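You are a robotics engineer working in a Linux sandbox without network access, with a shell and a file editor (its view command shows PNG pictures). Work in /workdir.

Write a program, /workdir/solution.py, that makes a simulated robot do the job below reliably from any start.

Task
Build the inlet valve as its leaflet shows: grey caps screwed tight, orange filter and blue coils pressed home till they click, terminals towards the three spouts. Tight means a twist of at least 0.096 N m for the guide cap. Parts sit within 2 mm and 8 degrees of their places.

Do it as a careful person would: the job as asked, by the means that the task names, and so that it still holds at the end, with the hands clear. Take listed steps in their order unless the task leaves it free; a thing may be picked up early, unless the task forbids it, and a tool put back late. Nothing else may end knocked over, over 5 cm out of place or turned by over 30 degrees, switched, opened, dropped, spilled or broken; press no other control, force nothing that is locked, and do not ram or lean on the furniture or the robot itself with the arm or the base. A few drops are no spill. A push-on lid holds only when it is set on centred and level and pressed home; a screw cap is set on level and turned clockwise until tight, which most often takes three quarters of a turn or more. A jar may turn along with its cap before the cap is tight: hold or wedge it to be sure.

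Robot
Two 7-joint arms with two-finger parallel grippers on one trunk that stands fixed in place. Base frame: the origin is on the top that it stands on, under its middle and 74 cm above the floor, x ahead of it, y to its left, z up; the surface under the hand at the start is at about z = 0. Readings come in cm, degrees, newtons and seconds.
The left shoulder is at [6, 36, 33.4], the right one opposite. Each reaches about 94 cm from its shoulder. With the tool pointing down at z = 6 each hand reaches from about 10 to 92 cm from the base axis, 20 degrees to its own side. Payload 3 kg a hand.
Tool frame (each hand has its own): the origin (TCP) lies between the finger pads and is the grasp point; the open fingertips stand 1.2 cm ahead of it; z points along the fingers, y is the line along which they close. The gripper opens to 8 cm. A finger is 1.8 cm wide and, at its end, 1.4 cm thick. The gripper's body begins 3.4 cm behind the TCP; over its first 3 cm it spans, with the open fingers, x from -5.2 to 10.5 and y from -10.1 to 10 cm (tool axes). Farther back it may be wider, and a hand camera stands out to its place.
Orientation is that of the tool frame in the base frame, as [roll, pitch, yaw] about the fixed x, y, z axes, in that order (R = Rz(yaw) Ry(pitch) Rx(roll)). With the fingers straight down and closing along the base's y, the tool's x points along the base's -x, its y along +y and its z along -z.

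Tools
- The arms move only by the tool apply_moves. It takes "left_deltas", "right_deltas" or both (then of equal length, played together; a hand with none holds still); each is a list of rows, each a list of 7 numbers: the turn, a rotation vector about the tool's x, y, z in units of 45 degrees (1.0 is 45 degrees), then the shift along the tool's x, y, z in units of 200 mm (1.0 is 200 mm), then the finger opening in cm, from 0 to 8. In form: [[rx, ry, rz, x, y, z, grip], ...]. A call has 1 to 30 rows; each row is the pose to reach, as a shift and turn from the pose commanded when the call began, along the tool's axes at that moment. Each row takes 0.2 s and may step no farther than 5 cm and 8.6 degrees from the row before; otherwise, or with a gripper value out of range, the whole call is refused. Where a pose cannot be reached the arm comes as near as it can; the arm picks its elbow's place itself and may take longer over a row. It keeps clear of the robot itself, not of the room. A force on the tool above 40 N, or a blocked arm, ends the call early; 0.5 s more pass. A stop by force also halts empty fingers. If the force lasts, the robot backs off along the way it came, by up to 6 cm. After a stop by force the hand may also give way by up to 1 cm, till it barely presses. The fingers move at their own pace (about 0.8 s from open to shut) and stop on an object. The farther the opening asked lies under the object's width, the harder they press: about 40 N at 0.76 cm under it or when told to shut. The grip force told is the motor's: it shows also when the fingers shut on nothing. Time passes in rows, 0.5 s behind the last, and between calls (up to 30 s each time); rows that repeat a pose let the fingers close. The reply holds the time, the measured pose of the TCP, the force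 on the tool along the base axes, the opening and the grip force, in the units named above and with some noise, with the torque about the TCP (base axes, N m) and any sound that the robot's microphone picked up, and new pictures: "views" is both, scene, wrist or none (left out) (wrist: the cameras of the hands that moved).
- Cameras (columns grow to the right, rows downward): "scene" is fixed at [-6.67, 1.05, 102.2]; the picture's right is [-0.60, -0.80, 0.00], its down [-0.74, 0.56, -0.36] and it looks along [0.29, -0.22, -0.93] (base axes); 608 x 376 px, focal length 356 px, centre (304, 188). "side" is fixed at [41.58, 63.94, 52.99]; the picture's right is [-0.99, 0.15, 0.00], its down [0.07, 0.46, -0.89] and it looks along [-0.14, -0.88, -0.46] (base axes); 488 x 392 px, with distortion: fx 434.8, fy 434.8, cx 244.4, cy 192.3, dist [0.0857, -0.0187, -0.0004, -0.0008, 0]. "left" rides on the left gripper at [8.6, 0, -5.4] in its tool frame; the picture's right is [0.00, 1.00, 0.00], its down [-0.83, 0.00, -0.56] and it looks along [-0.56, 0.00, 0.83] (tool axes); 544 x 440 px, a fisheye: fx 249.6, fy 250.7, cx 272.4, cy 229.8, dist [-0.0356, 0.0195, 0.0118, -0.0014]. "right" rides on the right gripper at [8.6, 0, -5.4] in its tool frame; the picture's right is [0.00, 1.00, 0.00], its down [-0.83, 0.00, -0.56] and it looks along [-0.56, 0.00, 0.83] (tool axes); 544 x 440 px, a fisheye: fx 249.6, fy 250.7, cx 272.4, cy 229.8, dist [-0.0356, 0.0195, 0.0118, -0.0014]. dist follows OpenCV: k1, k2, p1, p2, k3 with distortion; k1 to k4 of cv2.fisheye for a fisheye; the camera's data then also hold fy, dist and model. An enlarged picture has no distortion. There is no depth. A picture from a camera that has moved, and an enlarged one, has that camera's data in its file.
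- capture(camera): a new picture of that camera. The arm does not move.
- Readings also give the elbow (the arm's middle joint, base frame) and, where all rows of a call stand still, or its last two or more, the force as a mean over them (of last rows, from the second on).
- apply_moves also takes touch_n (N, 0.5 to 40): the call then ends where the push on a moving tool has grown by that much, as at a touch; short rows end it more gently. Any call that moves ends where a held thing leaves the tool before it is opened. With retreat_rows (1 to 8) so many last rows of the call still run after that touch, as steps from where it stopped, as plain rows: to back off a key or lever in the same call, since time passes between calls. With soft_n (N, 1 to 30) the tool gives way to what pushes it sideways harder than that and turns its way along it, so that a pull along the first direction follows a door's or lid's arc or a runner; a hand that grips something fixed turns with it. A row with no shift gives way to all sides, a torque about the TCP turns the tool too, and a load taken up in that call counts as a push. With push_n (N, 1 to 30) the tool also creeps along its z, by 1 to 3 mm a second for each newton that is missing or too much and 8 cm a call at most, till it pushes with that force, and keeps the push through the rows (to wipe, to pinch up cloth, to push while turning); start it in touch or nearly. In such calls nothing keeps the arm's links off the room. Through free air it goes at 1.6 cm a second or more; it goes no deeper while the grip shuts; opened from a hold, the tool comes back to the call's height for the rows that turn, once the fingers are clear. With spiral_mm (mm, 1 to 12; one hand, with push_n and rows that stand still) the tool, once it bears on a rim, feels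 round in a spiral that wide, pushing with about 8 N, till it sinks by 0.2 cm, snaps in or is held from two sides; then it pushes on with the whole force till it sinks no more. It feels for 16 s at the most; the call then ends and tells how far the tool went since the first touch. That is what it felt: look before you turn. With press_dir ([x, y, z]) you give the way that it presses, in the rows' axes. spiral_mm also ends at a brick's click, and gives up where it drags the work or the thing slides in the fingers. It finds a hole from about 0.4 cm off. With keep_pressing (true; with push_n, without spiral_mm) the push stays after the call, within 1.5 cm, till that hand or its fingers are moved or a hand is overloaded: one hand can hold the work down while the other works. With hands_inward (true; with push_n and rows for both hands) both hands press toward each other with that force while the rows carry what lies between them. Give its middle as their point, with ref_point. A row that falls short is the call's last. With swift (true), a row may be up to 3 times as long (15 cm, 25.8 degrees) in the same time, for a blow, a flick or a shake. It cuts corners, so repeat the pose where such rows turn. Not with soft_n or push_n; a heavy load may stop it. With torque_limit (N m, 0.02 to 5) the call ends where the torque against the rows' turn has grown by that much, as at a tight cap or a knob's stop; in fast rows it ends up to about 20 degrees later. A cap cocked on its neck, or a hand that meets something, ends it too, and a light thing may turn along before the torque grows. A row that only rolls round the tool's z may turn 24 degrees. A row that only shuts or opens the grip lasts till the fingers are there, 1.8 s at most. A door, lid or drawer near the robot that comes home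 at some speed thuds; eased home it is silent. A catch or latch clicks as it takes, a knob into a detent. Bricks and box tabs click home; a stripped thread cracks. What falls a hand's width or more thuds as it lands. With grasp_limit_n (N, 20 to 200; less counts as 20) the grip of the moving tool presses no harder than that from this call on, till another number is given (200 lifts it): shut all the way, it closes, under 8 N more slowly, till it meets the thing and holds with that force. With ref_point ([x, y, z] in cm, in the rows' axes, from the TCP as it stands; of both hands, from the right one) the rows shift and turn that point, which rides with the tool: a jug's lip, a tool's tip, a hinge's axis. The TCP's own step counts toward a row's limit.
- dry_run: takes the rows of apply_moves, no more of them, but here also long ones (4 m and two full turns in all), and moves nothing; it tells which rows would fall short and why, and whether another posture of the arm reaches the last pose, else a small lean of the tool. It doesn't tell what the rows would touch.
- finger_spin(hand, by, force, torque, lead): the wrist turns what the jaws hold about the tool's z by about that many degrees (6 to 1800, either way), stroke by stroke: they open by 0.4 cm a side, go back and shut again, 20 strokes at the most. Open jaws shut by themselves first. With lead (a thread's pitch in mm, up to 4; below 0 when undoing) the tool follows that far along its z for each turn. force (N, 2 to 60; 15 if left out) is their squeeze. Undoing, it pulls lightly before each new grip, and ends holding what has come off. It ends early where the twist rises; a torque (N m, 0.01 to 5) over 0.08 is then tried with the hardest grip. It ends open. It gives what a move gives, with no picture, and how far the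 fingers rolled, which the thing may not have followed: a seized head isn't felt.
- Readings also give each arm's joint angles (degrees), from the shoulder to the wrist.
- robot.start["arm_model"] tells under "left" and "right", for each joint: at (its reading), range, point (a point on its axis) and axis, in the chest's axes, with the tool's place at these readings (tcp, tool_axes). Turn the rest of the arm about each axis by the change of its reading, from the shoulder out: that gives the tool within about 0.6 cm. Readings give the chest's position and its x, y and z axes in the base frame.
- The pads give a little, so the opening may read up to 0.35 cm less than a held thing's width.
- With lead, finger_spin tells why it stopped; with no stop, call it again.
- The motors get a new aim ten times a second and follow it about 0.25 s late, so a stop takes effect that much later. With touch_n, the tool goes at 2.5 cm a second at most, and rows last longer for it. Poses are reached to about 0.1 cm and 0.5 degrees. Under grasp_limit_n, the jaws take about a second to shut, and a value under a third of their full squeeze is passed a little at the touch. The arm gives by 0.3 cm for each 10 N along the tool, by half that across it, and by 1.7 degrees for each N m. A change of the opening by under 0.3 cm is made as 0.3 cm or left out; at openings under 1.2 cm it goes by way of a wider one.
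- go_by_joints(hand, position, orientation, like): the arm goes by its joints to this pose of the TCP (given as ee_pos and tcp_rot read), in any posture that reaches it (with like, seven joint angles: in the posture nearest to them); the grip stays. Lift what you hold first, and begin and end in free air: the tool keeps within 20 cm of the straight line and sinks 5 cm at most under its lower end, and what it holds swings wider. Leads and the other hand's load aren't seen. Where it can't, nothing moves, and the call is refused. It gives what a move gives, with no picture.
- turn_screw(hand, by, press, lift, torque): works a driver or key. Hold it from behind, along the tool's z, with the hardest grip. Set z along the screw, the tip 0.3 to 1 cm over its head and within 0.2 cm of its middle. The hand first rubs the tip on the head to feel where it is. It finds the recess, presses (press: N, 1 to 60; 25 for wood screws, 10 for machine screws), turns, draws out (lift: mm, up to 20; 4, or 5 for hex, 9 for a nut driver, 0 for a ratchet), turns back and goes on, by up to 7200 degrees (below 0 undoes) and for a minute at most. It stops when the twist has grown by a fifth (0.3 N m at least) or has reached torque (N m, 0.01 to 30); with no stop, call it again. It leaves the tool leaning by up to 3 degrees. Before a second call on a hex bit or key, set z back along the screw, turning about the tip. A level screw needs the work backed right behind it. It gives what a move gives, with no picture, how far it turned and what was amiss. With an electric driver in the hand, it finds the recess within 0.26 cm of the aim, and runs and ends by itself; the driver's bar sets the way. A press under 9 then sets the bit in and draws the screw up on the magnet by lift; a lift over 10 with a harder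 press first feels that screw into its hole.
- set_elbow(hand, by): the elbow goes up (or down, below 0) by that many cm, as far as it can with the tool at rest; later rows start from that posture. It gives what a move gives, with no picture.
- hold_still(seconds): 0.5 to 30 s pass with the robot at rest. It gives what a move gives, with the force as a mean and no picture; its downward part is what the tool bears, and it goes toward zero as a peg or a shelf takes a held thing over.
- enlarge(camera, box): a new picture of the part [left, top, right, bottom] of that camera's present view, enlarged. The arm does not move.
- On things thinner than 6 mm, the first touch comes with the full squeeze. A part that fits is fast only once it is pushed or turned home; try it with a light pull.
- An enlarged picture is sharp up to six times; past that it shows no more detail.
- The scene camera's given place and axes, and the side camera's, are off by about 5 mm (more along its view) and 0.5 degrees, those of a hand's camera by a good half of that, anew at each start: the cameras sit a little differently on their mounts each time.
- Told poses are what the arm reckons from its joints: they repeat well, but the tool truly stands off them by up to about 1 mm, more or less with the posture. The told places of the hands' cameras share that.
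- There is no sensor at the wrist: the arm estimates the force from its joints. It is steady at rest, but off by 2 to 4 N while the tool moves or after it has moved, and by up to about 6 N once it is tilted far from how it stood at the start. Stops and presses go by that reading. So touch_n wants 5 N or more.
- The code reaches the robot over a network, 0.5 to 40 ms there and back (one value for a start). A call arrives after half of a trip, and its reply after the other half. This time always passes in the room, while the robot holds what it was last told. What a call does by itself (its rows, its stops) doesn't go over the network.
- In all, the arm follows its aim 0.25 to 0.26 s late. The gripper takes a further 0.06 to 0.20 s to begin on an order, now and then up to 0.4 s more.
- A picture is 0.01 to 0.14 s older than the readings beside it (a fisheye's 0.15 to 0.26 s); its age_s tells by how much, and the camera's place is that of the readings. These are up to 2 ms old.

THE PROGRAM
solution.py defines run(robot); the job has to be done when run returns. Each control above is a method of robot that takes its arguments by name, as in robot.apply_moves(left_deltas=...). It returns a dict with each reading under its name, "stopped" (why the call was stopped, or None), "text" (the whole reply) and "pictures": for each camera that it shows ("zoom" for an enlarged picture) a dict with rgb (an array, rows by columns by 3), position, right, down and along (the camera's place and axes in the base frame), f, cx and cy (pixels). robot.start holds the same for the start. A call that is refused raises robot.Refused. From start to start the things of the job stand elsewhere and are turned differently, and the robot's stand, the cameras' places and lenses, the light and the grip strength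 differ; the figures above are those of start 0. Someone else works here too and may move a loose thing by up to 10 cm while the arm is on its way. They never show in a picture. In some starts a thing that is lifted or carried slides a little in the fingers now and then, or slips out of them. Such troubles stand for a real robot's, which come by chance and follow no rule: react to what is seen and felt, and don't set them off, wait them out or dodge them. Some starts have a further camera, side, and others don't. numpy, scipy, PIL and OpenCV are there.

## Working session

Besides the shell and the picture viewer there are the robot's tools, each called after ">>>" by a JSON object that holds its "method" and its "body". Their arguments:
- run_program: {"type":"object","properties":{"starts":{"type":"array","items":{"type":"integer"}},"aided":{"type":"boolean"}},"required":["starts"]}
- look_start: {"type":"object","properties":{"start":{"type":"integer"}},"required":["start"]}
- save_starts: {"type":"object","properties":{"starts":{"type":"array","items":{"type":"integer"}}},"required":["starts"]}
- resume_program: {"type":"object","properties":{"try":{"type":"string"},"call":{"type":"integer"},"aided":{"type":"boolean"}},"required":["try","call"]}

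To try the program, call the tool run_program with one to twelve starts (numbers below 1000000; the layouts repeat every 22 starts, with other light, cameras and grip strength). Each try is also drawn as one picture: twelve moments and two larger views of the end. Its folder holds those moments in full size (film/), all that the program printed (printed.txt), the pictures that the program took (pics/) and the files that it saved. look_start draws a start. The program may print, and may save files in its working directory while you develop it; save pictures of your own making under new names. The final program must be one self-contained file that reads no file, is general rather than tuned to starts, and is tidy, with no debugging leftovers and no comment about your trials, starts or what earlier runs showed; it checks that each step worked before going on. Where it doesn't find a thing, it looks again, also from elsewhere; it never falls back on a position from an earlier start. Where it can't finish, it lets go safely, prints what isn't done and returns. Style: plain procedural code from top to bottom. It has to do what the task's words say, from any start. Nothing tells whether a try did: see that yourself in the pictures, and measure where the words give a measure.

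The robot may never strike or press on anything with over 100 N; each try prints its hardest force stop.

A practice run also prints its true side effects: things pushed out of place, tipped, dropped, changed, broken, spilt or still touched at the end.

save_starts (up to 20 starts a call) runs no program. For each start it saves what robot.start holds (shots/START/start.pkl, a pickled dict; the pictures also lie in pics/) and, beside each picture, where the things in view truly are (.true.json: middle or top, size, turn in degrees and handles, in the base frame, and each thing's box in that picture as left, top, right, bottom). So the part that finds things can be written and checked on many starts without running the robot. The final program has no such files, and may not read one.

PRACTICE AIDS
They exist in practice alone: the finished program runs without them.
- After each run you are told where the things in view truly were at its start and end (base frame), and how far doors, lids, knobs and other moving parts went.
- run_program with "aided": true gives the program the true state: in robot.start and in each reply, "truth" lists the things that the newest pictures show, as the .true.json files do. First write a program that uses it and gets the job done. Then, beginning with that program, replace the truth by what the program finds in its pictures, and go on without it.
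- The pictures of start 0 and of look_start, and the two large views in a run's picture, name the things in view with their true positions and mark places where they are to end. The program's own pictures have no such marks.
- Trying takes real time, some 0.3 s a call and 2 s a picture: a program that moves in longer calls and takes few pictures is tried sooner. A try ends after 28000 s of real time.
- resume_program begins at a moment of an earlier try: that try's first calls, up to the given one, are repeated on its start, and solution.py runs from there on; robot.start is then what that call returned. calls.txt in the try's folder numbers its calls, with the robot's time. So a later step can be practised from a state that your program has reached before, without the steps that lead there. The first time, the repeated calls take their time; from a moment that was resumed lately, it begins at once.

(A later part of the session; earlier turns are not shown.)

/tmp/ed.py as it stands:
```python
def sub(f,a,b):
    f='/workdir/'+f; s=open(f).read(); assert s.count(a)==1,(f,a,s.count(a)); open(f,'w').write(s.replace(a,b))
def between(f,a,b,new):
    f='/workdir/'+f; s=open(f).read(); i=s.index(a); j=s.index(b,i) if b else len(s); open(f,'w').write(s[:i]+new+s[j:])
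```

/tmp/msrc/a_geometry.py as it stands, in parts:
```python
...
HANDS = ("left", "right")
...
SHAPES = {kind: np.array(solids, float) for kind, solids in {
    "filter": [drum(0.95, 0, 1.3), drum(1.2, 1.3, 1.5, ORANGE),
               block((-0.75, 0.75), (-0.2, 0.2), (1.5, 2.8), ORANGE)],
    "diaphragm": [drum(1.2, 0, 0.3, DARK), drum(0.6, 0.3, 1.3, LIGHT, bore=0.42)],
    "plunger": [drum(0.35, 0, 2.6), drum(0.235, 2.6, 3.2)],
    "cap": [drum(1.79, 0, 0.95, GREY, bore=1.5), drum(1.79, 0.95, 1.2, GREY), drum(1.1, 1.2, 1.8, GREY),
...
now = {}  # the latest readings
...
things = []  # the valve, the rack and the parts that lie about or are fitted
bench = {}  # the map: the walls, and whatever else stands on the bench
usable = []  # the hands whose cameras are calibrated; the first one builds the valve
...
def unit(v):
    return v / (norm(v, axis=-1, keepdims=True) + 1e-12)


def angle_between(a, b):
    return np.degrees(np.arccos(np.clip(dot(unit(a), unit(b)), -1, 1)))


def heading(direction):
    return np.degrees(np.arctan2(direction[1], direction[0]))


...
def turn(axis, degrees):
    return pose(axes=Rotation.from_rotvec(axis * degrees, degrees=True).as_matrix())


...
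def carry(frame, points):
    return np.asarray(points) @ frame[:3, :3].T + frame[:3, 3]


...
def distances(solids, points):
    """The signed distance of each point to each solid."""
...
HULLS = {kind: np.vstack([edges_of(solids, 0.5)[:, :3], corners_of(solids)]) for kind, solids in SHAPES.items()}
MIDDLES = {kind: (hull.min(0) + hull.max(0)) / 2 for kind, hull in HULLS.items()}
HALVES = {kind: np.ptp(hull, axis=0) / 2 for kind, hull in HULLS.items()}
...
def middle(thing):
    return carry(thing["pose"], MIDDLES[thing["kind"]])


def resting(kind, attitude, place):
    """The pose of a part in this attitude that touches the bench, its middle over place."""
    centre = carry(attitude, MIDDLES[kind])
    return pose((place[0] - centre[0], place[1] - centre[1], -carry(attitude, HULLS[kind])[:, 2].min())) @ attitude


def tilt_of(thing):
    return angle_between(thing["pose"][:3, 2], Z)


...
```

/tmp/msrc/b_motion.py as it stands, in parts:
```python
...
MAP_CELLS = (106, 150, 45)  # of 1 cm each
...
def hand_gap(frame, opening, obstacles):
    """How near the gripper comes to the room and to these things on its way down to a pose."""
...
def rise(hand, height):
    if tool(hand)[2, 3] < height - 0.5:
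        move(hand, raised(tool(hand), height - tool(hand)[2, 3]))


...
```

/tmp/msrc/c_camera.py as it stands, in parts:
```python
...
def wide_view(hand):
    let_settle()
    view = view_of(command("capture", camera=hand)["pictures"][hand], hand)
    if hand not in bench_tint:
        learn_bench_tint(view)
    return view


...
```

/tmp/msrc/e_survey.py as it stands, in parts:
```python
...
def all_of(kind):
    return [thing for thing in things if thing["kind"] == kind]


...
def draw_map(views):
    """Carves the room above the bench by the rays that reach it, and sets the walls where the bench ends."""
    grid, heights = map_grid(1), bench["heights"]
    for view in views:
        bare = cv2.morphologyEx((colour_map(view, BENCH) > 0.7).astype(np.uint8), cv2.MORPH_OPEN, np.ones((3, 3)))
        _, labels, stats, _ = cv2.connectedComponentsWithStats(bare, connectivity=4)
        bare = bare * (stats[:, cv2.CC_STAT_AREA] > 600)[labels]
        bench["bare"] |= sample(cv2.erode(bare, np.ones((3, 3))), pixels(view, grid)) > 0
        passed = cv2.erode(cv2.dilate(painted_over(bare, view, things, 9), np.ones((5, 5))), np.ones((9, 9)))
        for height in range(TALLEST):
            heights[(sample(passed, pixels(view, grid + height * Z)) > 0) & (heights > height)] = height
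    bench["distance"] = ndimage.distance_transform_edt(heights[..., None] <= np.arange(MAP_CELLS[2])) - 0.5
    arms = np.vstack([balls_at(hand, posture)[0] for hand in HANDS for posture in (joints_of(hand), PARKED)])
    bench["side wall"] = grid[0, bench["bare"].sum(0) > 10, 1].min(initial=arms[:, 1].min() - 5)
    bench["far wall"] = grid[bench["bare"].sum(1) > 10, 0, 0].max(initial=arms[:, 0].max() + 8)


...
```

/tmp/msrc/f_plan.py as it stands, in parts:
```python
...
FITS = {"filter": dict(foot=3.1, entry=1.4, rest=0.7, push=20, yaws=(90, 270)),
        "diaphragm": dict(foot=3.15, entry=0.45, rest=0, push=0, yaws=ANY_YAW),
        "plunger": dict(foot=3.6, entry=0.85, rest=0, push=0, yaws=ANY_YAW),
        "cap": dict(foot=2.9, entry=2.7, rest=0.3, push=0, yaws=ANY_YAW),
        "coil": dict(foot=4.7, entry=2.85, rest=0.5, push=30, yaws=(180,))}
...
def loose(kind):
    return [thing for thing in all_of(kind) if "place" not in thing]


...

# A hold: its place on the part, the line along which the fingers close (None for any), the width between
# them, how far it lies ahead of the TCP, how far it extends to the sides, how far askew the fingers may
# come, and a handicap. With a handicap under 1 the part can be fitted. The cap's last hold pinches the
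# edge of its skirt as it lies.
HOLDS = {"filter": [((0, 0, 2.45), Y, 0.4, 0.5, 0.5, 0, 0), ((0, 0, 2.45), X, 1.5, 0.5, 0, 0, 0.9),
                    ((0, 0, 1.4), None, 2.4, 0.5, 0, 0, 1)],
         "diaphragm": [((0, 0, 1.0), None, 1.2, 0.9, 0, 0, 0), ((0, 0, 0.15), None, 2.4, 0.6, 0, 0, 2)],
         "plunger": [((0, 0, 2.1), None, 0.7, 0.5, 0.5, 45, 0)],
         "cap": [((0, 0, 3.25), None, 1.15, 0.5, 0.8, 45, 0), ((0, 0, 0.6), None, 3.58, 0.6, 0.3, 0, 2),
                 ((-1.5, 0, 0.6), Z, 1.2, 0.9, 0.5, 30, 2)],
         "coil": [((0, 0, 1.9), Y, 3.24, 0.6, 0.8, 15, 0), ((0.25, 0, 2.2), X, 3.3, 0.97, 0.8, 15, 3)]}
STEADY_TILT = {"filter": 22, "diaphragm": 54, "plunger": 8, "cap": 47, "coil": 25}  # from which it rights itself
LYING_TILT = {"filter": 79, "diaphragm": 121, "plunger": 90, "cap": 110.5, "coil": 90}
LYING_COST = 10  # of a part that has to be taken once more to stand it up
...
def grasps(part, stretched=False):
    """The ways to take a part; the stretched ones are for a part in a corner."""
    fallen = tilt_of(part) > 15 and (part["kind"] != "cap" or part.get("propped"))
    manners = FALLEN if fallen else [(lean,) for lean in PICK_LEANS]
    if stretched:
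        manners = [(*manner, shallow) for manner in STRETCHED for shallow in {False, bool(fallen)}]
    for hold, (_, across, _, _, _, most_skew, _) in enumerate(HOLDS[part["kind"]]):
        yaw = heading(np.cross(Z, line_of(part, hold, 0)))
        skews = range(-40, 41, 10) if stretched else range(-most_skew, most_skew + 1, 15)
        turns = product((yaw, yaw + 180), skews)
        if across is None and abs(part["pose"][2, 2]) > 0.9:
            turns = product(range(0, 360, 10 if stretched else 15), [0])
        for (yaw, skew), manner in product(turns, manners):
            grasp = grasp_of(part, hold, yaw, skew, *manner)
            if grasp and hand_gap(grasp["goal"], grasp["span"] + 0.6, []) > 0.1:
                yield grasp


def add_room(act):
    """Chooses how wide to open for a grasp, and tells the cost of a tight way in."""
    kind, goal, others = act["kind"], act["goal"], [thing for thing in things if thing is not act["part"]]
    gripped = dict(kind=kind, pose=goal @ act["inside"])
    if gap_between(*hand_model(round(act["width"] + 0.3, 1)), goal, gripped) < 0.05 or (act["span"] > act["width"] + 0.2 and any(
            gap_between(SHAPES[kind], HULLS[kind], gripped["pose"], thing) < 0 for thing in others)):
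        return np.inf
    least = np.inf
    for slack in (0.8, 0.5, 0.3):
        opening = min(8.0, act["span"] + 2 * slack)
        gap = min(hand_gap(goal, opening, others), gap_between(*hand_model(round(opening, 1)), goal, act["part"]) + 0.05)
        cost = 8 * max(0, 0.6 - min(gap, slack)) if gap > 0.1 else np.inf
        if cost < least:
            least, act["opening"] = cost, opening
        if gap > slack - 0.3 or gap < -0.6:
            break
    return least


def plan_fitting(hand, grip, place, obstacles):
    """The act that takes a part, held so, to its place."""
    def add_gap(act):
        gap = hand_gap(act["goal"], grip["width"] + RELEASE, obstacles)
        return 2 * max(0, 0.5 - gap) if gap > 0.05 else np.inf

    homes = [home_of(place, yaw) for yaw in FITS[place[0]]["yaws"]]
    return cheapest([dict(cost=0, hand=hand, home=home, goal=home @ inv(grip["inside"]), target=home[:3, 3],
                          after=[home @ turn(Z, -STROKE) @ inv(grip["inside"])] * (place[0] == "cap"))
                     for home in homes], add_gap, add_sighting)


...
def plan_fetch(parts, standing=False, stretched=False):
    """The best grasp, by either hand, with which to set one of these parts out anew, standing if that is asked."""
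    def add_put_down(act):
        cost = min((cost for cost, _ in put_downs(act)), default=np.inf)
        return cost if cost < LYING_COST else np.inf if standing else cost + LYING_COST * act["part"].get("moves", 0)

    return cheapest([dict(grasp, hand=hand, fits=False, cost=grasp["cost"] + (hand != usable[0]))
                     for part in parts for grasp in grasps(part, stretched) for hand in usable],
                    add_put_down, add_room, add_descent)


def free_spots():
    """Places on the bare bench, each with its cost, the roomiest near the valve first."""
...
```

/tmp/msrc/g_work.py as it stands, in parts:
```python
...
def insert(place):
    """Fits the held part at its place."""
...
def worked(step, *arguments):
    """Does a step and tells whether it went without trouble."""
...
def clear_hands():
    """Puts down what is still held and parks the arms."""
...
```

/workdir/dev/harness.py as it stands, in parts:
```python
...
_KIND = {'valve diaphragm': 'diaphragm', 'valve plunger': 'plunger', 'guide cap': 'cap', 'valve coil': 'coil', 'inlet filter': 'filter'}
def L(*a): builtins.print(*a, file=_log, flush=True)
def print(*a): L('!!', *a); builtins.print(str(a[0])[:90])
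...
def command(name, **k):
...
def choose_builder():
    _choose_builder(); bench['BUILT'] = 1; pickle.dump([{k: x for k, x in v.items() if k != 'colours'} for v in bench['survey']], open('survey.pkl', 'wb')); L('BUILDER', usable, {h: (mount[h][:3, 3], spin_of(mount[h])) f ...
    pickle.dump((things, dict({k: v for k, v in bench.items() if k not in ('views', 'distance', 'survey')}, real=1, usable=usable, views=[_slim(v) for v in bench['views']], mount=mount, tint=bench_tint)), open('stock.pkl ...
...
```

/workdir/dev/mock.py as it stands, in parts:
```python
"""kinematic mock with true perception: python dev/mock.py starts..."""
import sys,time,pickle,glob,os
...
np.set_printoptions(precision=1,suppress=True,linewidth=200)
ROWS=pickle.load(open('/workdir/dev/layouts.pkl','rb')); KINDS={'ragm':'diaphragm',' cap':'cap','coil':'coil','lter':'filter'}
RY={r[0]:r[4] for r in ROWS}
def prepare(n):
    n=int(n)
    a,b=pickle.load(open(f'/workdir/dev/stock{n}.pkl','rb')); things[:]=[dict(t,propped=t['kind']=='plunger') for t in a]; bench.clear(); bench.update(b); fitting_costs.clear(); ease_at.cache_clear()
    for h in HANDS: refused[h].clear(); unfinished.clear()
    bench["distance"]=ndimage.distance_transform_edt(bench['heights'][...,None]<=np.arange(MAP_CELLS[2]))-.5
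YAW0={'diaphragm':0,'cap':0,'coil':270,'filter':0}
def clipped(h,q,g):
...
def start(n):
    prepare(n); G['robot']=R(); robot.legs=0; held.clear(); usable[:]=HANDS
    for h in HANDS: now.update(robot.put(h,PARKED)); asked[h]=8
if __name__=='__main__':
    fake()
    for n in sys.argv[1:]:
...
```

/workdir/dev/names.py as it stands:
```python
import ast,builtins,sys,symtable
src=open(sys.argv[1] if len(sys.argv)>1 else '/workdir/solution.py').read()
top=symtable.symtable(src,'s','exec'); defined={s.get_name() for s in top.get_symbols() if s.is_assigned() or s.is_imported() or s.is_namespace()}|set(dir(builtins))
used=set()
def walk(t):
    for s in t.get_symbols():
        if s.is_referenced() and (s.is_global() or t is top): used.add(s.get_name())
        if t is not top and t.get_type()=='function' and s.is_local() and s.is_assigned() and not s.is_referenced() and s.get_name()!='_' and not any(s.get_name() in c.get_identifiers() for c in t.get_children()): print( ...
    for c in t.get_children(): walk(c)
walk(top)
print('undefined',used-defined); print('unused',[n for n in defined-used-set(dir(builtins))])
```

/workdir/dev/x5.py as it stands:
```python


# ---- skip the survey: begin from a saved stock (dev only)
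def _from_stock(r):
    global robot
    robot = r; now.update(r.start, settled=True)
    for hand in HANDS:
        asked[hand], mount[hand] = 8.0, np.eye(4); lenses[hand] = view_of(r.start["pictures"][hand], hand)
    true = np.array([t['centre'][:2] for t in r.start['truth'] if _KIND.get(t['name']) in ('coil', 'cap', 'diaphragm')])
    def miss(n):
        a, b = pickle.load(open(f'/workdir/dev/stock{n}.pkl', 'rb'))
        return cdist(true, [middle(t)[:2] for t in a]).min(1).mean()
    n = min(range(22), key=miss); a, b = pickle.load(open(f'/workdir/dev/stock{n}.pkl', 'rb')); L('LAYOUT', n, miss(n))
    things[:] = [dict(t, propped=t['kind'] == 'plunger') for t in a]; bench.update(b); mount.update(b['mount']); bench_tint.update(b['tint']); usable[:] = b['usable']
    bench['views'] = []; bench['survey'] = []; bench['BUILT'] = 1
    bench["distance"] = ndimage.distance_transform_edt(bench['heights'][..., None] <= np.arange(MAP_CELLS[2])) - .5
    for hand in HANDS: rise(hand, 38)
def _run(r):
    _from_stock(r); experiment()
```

```bash
cd /workdir; for s in 0 9; do grep -v -E "^  #.* go " runs/039_start$s/log.txt | cut -c1-200 | tail -22; done; ls runs/039_start9/pics | tail
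```

```text
LAYOUT 0 0.14817875521611018
  #1 2s ap l n5  [58.61 10.23 37.98] q[ 22   5   5 106   0  70  26] F[2.5, 0.3, -3.1] op 7.99 0.0
  #2 3s ap r n4  [ 55.25 -34.96  38.02] q[  1 -11   0 124   0  67   1] F[-0.7, -0.9, -0.2] op 7.99 0.1
DRAG left (0, 30, -0.7) 7.121592876954432 28
  #3 6s ap l n1  [58.6  10.23 38.02] q[ 22   5   5 106   0  70  26] F[1.3, -0.1, -2.7] op 4.0 0.0
  #7 12s ap l n3  [ 13.23 -25.28  14.13] q[ 26  39  52 126 -24  11 -34] F[1.0, 1.7, 0.8] op 4.0 0.1
 search look_at coil 0.82 [ 12.37 -25.32   1.4 ] off 0.12 tilt 0
 fit[0] look_at coil share 0.76 at [ 12.37 -25.32   1.4 ] tilt 0.0 moved [0. 0. 0.] [-0.02 -0.01  3.81] TRUE [12.3, -25.2, 1.4] tilt 0 yaw -136.0
  #10 16s ap l n1  [ 13.21 -25.26  14.12] q[ 26  39  52 126 -24  11 -35] F[0.0, -1.0, -0.1] op 0.2 0.0
  #11 20s ap l n9 {'touch_n': 8} [ 13.19 -25.38   5.25] q[ 37  48  39 122 -28   2 -34] F[2.2, -0.5, 0.1] op 0.2 0.1
  #12 23s ap l n14 {'touch_n': 6} [ 13.14 -25.36   3.65] q[ 40  49  36 122 -28   0 -34] F[0.2, 1.6, 1.6] op 0.2 0.0
touch [-0.01  0.02 -0.63]
  #13 25s ap l n6  [ 13.85 -24.34   3.67] q[ 38  48  36 123 -29   0 -35] F[-0.2, -1.5, 0.8] op 0.2 0.1
TRUE [10.2, -19.5, 1.4] tilt 0 yaw -152.0
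  #16 27s ap l n6  [ 14.57 -23.25   3.64] q[ 36  48  37 125 -30  -1 -35] F[1.1, -0.5, 0.3] op 0.2 0.1
TRUE [10.2, -19.5, 1.4] tilt 0 yaw -152.0
  #19 30s ap l n6  [ 15.31 -22.15   3.66] q[ 34  47  37 127 -30  -1 -36] F[-0.4, -1.0, 1.6] op 0.2 0.1
TRUE [10.2, -19.5, 1.4] tilt 0 yaw -152.0
  #22 32s ap l n2 {'touch_n': 15} [ 15.26 -22.14   5.7 ] q[ 31  45  40 128 -30   0 -36] F[0.7, -0.9, -1.6] op 0.2 0.0
  #23 34s ap l n2  [ 15.32 -22.17   9.99] q[ 25  41  47 130 -28   5 -36] F[0.6, 0.4, -0.3] op 0.2 0.1
TRUE [10.2, -19.5, 1.4] tilt 0 yaw -152.0
END 34s real 37 cpu 4 rss 131 {'command': 0, 'route': 0, 'search': 1, 'fit': 0}
LAYOUT 9 0.12354647952849401
  #1 1s ap l n3  [55.4  -7.78 38.03] q[38 19  5 86 -2 75 43] F[0.5, 0.0, -0.8] op 8.0 0.2
  #2 2s ap r n1  [ 38.76 -43.49  38.06] q[-14 -41   1 149   0  72 -13] F[-0.4, -0.2, -1.0] op 8.0 0.1
DRAG left (0, 30, -0.7) 8.004571637472814 24
  #3 6s ap l n1  [55.41 -7.79 38.02] q[38 19  5 86 -2 75 43] F[0.4, 0.0, -0.7] op 4.0 0.0
  #6 13s ap l n3  [ 19.   -35.1   14.04] q[ 31  76  71  74 -41  71 -84] F[-0.8, 1.2, -0.4] op 4.0 0.0
 search look_at coil 0.89 [ 17.67 -35.07   1.4 ] off 0.00 tilt 0
 fit[0] look_at coil share 0.81 at [ 17.65 -35.01   1.4 ] tilt 0.0 moved [-0.02  0.06  0.  ] [-0.02  0.02 -4.54] TRUE [17.8, -35.1, 1.4] tilt 0 yaw -95.0
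  #9 16s ap l n1  [ 18.98 -35.1   14.04] q[ 31  76  71  74 -40  70 -84] F[-0.7, 1.1, -0.8] op 0.2 0.1
  #10 20s ap l n9 {'touch_n': 8} [ 18.84 -35.02   5.22] q[ 34  82  66  72 -42  65 -88] F[-0.9, 1.2, -0.5] op 0.2 0.1
  #11 23s ap l n13 {'touch_n': 6} [ 18.92 -35.07   4.3 ] q[ 34  83  65  71 -42  65 -88] F[0.1, 1.2, 0.4] op 0.2 0.1 stopped in row 11 (left hand): TOUCH
touch [ 0.04 -0.04  0.02]
  #12 25s ap l n6  [ 20.17 -34.9    4.29] q[ 34  83  65  70 -42  66 -89] F[-1.1, 0.6, -1.0] op 0.2 0.1
TRUE [17.9, -35.0, 1.4] tilt 0 yaw -94.0
  #15 28s ap l n6  [ 21.49 -34.88   4.32] q[ 34  83  65  68 -41  66 -91] F[-1.6, 1.0, 0.2] op 0.2 0.0
TRUE [17.9, -35.0, 1.4] tilt 0 yaw -94.0
  #18 31s ap l n6  [ 22.8  -34.81   4.32] q[ 34  84  65  67 -41  68 -92] F[-0.1, 1.2, -1.0] op 0.2 0.2
TRUE [17.9, -35.0, 1.4] tilt 0 yaw -94.0
  #21 33s ap l n2 {'touch_n': 15} [ 22.76 -34.71   6.3 ] q[ 33  82  65  68 -40  68 -91] F[-1.5, 1.1, -1.3] op 0.2 0.1
  #22 34s ap l n2  [ 22.82 -34.82  10.05] q[ 32  78  67  70 -39  70 -90] F[-1.1, 0.9, -1.1] op 0.2 0.1
TRUE [17.9, -35.0, 1.4] tilt 0 yaw -94.0
END 35s real 36 cpu 5 rss 130 {'command': 0, 'route': 0, 'search': 1, 'fit': 0}
010_zoom.json
010_zoom.png
018_zoom.json
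018_zoom.png
021_zoom.json
021_zoom.png
025_zoom.json
025_zoom.png
029_zoom.json
029_zoom.png
```

```bash
cd /workdir; cp -r src /tmp/src_before_pinch; python - <<'E'
exec(open('/workdir/dev/ed.py').read())
f='src/f_plan.py'
between(f,'# A hold: its place','STEADY_TILT =','''# A hold: its place on the part, the line along which the fingers close (None for any), the width between
# them, how far it lies ahead of the TCP, how far it extends to the sides, how far askew the fingers may
# come, and a handicap. With a handicap under 1 the part can be fitted. The cap's last hold pinches the
# edge of its skirt as it lies; the coil's last one is on the ends of its terminals.
HOLDS = {"filter": [((0, 0, 2.45), Y, 0.4, 0.5, 0.5, 45, 0), ((0, 0, 2.45), X, 1.5, 0.5, 0, 0, 0.9),
                    ((0, 0, 1.4), None, 2.4, 0.5, 0, 0, 1)],
         "diaphragm": [((0, 0, 1.0), None, 1.2, 0.9, 0, 0, 0), ((0, 0, 0.15), None, 2.4, 0.6, 0, 0, 2)],
         "plunger": [((0, 0, 2.1), None, 0.7, 0.5, 0.5, 45, 0)],
         "cap": [((0, 0, 3.25), None, 1.15, 0.5, 0.8, 45, 0), ((0, 0, 0.6), None, 3.58, 0.6, 0.3, 0, 2),
                 ((-1.5, 0, 0.6), Z, 1.2, 0.9, 0.5, 30, 2)],
         "coil": [((0, 0, 1.9), Y, 3.24, 0.6, 0.8, 45, 0), ((0.25, 0, 2.2), X, 3.3, 0.97, 0.8, 15, 3),
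                  ((0.7, 0, 1.8), X, 4.2, 0.5, 0.6, 45, 5)]}
''')
sub(f,'''        skews = range(-40, 41, 10) if stretched else range(-most_skew, most_skew + 1, 15)
''','''        skews = range(-most_skew, most_skew + 1, 15)
        if stretched:
            skews = [skew for skew in range(-40, 41, 10) if abs(skew) <= most_skew + 10]
''')
sub(f,'''            if grasp and hand_gap(grasp["goal"], grasp["span"] + 0.6, []) > 0.1:
                yield grasp

''','''            if grasp and hand_gap(grasp["goal"], grasp["span"] + 0.6, []) > 0.1:
                yield grasp


@lru_cache(maxsize=None)
def skin_of(kind):
    """Points all over a part's surface, and the normals there, which fan out along its edges."""
    grid = MIDDLES[kind] + np.stack(np.meshgrid(*[np.arange(-half, half, 0.1) for half in HALVES[kind] + 0.4], indexing="ij"), -1)
    gaps = distances(SHAPES[kind], grid).min(-1)
    shell = (gaps > 0.15) & (gaps < 0.28)
    normals = unit(np.stack(np.gradient(gaps), -1)[shell])
    return grid[shell] - gaps[shell, None] * normals, normals


def pinch(kind, inside):
    """The width at which the pads meet a part that lies so between them, and the angle of the wedge that it makes."""
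    points, normals = skin_of(kind)
    points = carry(inside, points)
    met = (np.abs(points[:, 0]) < 0.75) & (points[:, 2] < 1.13)
    if not met.any():
        return 0, 180
    across, normals = points[met, 1], normals[met] @ inside[:3, :3].T
    faces = [side * normals[side * across > (side * across).max() - 0.03] for side in (1, -1)]
    return np.ptp(across), angle_between(*(face[face[:, 1].argmax()] for face in faces))


def add_bite(act):
    """The cost of a grasp that may squeeze the part out, or turn it away with the finger that meets it first."""
    width, wedge = pinch(act["kind"], act["inside"])
    wedge = max(wedge, pinch(act["kind"], inv(act["goal"]) @ act["part"]["pose"])[1])
    lopsided = act["span"] > act["askew"] and abs(carry(act["inside"], MIDDLES[act["kind"]])[0]) > 0.75
    return np.inf if abs(width - act["width"]) > 0.15 or wedge > 32 or lopsided else (wedge / 20) ** 2

''')
sub(f,'''                    add_put_down, add_room, add_descent)


def free_spots''','''                    add_bite, add_put_down, add_room, add_descent)


def free_spots''')
E
cat > dev/hardlist.py <<'E'
import sys; sys.path.insert(0,'/workdir/dev')
from mock import *
def show(a):
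    if not a: return 'NONE'
    m=a['manner']; return f"{a['hand'][0].upper()} c{a['cost']:.1f} h{a['hold']} s{m[1]} l{m[2]} {m[3:]} w{pinch(a['kind'],inv(a['goal'])@a['part']['pose'])[1]:.0f}/{pinch(a['kind'],a['inside'])[1]:.0f}".replace('(0, 0)','-').replace(', ',' ').replace('False','')
if __name__=='__main__':
  for n in sys.argv[1:]:
    start(n); usable[:]=bench['usable']
    for p in [p for k in FITS for p in loose(k) if k!='plunger']:
        m=middle(p); d=m[:2]-(6,-36)
        if norm(d)>18 and m[1]>bench['side wall']+9: continue
        t0=time.process_time(); first=plan_fetch([p]); t1=time.process_time()
        if first and first['cost']<10: continue
        ax=p['pose'][:3,2] if tilt_of(p)>20 else p['pose'][:3,0]
        s=plan_fetch([p],stretched=True) if not first else None
        print(n,f"{p['kind'][:4]}({m[0]:.1f},{m[1]:.1f}) r{norm(d):.1f} rel{(heading(ax)-heading(d)+180)%360-180:.0f}",show(first) if first else 'STR '+show(s),f'{t1-t0:.0f}s {time.process_time()-t1:.0f}s',flush=True)
E
export OMP_NUM_THREADS=1 OPENBLAS_NUM_THREADS=1
(time (timeout 560 python dev/hardlist.py 0 1 2 3 4 5 6 7 8 9 10 > /tmp/h1.txt 2>&1 & timeout 560 python dev/hardlist.py 11 12 13 14 15 16 17 18 19 20 21 > /tmp/h2.txt 2>&1; wait)) 2>&1 | grep real; cat /tmp/h1.txt /tmp/h2.txt
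```

```text
real	2m43.965s
0 coil(12.4,-25.2) r12.6 rel75 L c15.0 h2 s15 l30 (- - ) w5/0 1s 0s
1 cap(49.8,-70.2) r55.6 rel24 R c16.4 h2 s0 l0 (- - ) w9/0 1s 0s
1 coil(19.1,-36.9) r13.2 rel74 STR R c19.3 h1 s0 l20 ((1 0) (-1 0) ) w0/0 1s 11s
2 cap(12.3,-49.3) r14.7 rel-85 STR R c42.5 h2 s10 l10 ((1 0) (0 -20) ) w27/0 0s 9s
3 diap(18.6,-32.7) r13.0 rel-14 STR L c12.9 h0 s0 l15 ((1 0.65) (1 0) ) w5/5 0s 11s
3 cap(17.5,-42.9) r13.4 rel-50 R c15.8 h0 s0 l-50 (- - ) w4/4 1s 0s
3 cap(47.4,-61.5) r48.7 rel48 R c18.7 h2 s0 l10 (- - ) w9/0 0s 0s
4 cap(21.2,-28.7) r16.9 rel-58 L c11.7 h0 s15 l10 (- - ) w3/4 1s 0s
4 cap(22.2,-51.5) r22.4 rel120 R c15.6 h0 s-15 l30 (- - ) w3/4 3s 0s
4 coil(22.4,-38.8) r16.7 rel-105 L c10.7 h0 s-30 l20 (- - ) w7/0 2s 0s
5 coil(20.6,-63.0) r30.7 rel-97 R c12.1 h0 s30 l-50 (- - ) w7/0 1s 0s
5 coil(17.7,-38.8) r12.1 rel52 STR R c23.3 h0 s-20 l-50 ((1 0) (0 -20) ) w11/0 0s 12s
7 coil(17.3,-45.5) r14.7 rel-137 R c12.3 h0 s0 l-40 (- - ) w0/0 2s 0s
8 coil(18.0,-43.9) r14.4 rel-147 R c11.8 h0 s-30 l-40 (- - ) w7/0 2s 0s
9 coil(26.8,-54.0) r27.4 rel-170 R c16.4 h2 s15 l-40 (- - ) w5/0 1s 0s
9 coil(17.7,-35.1) r11.7 rel171 STR L c9.1 h0 s0 l25 ((1 0.65) - ) w0/0 0s 10s
10 diap(11.7,-47.6) r12.9 rel64 STR R c17.4 h0 s0 l25 ((1 0.65) - ) w4/4 0s 13s
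11 coil(17.7,-33.8) r11.9 rel20 STR L c20.0 h0 s20 l-50 (- (0 -20) ) w8/0 0s 8s
12 coil(45.2,-52.5) r42.5 rel-1 R c11.5 h2 s15 l10 (- - ) w5/0 0s 0s
13 cap(17.3,-41.7) r12.6 rel104 STR L c29.3 h2 s0 l35 ((1 0) (0 -20) ) w14/0 0s 20s
13 cap(8.5,-24.2) r12.0 rel179 L c19.2 h1 s0 l30 (- - ) w1/1 1s 0s
13 coil(18.1,-51.3) r19.5 rel-49 STR R c18.2 h0 s10 l15 (- (0 20) ) w25/0 1s 17s
14 cap(41.4,-50.4) r38.2 rel-35 R c15.4 h1 s0 l0 (- - ) w1/1 0s 0s
14 coil(19.2,-55.0) r23.2 rel-149 R c30.7 h2 s15 l30 (- - ) w5/0 1s 0s
15 cap(19.8,-37.0) r13.9 rel125 STR R c25.2 h2 s-10 l15 ((1 0.65) - ) w12/0 0s 16s
15 cap(13.9,-51.3) r17.2 rel-152 R c16.2 h1 s0 l-40 (- - ) w1/1 2s 0s
16 cap(18.5,-37.7) r12.6 rel70 STR R c30.4 h2 s-20 l30 ((1 0) (0 -20) ) w7/0 0s 14s
17 diap(17.9,-33.9) r12.1 rel-10 STR L c11.3 h0 s0 l30 ((1 0.65) - ) w3/3 0s 10s
18 cap(39.7,-51.6) r37.2 rel15 R c17.6 h2 s0 l10 (- - ) w9/0 0s 0s
18 coil(23.8,-53.0) r24.6 rel131 R c11.4 h0 s-15 l-40 (- - ) w3/0 1s 0s
19 cap(18.9,-28.9) r14.8 rel113 L c20.8 h2 s-15 l10 (- - ) w24/0 1s 0s
19 cap(34.9,-56.8) r35.5 rel-84 STR NONE 0s 9s
19 coil(22.7,-52.3) r23.4 rel-103 R c15.9 h0 s45 l20 (- - ) w7/0 1s 0s
20 cap(19.1,-47.6) r17.5 rel133 STR R c24.3 h1 s0 l15 ((-1 0) (0 20) ) w1/1 1s 17s
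20 cap(34.8,-54.6) r34.3 rel83 R c14.0 h0 s15 l-40 (- - ) w3/4 1s 0s
21 cap(20.7,-41.7) r15.8 rel-91 STR L c27.1 h2 s0 l0 (- (0 -20) ) w18/0 1s 24s
```

```bash
cd /workdir; python - <<'E'
exec(open('/workdir/dev/ed.py').read())
sub('src/e_survey.py','''    bench["side wall"] = grid[0, bench["bare"].sum(0) > 10, 1].min(initial=arms[:, 1].min() - 5)
''','''    taken = [arms[:, 1].min() - 5] + [carry(thing["pose"], HULLS[thing["kind"]])[:, 1].min() - 0.2 for thing in things]
    bench["side wall"] = grid[0, bench["bare"].sum(0) > 10, 1].min(initial=min(taken))
''')
sub('dev/mock.py','''    bench["distance"]=ndimage.distance_transform_edt(bench['heights'][...,None]<=np.arange(MAP_CELLS[2]))-.5
''','')
sub('dev/mock.py',"asked[h]=8\n","asked[h]=8\n    draw_map([])\n")
sub('dev/x5.py','''    bench["distance"] = ndimage.distance_transform_edt(bench['heights'][..., None] <= np.arange(MAP_CELLS[2])) - .5
    for hand in HANDS: rise(hand, 38)
''','''    for hand in HANDS: rise(hand, 38)
    draw_map([])
''')
E
cat > dev/e2.py <<'E'
def _true_part(kind, near):
    wide_view(usable[0]); command('capture', camera='scene')
    c = [t for t in now['truth'] if _KIND.get(t['name']) == kind and not any(norm(np.array(t['centre']) - middle(k)) < 1.2 for k in all_of(kind))]
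    if not c: L('!! no truth'); return None
    t = min(c, key=lambda t: norm(np.array(t['centre']) - near)); L('!! truth', t['centre'], t['tilt'], t['yaw'])
    A = turn(Z, t['yaw'] + (270 if kind == 'coil' else 0)) @ turn(Y, 110.5 if kind == 'cap' and t['tilt'] > 100 else t['tilt'])
    things.append(dict(kind=kind, pose=resting(kind, A, t['centre']))); return things[-1]
def experiment():
    hard = [p for k in FITS for p in loose(k) if k != 'plunger' and (norm(middle(p)[:2] - (6, -36)) < 17 or middle(p)[1] < bench['side wall'] + 8)]
    for part in hard:
        for _ in range(5):
            kind, at = part['kind'], middle(part)
            plan = plan_fetch([part]) or plan_fetch([part], stretched=True)
            if not plan: L('!! NO PLAN', kind, at); break
            if plan['cost'] < 8 and _ == 0: break
            worked(take, plan)
            if held and (worked(set_down) or held and worked(set_down)): L('!! MOVED'); break
            if held: return
            if not any(t is part for t in things):
                part = _true_part(kind, at)
                if part is None: break
    clear_hands()
E
export OMP_NUM_THREADS=1; python dev/hardlist.py 19; ./mk.sh dev/harness.py dev/x5.py dev/e2.py; python dev/names.py | tail -2
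```

```text
19 cap(18.9,-28.9) r14.8 rel113 L c20.8 h2 s-15 l10 (- - ) w24/0 1s 0s
19 cap(34.9,-56.8) r35.5 rel-84 STR R c27.2 h1 s10 l-50 (- (0 20) ) w18/1 0s 11s
19 coil(22.7,-52.3) r23.4 rel-103 R c12.8 h0 s30 l-30 (- - ) w7/0 2s 0s
undefined set()
unused []
```

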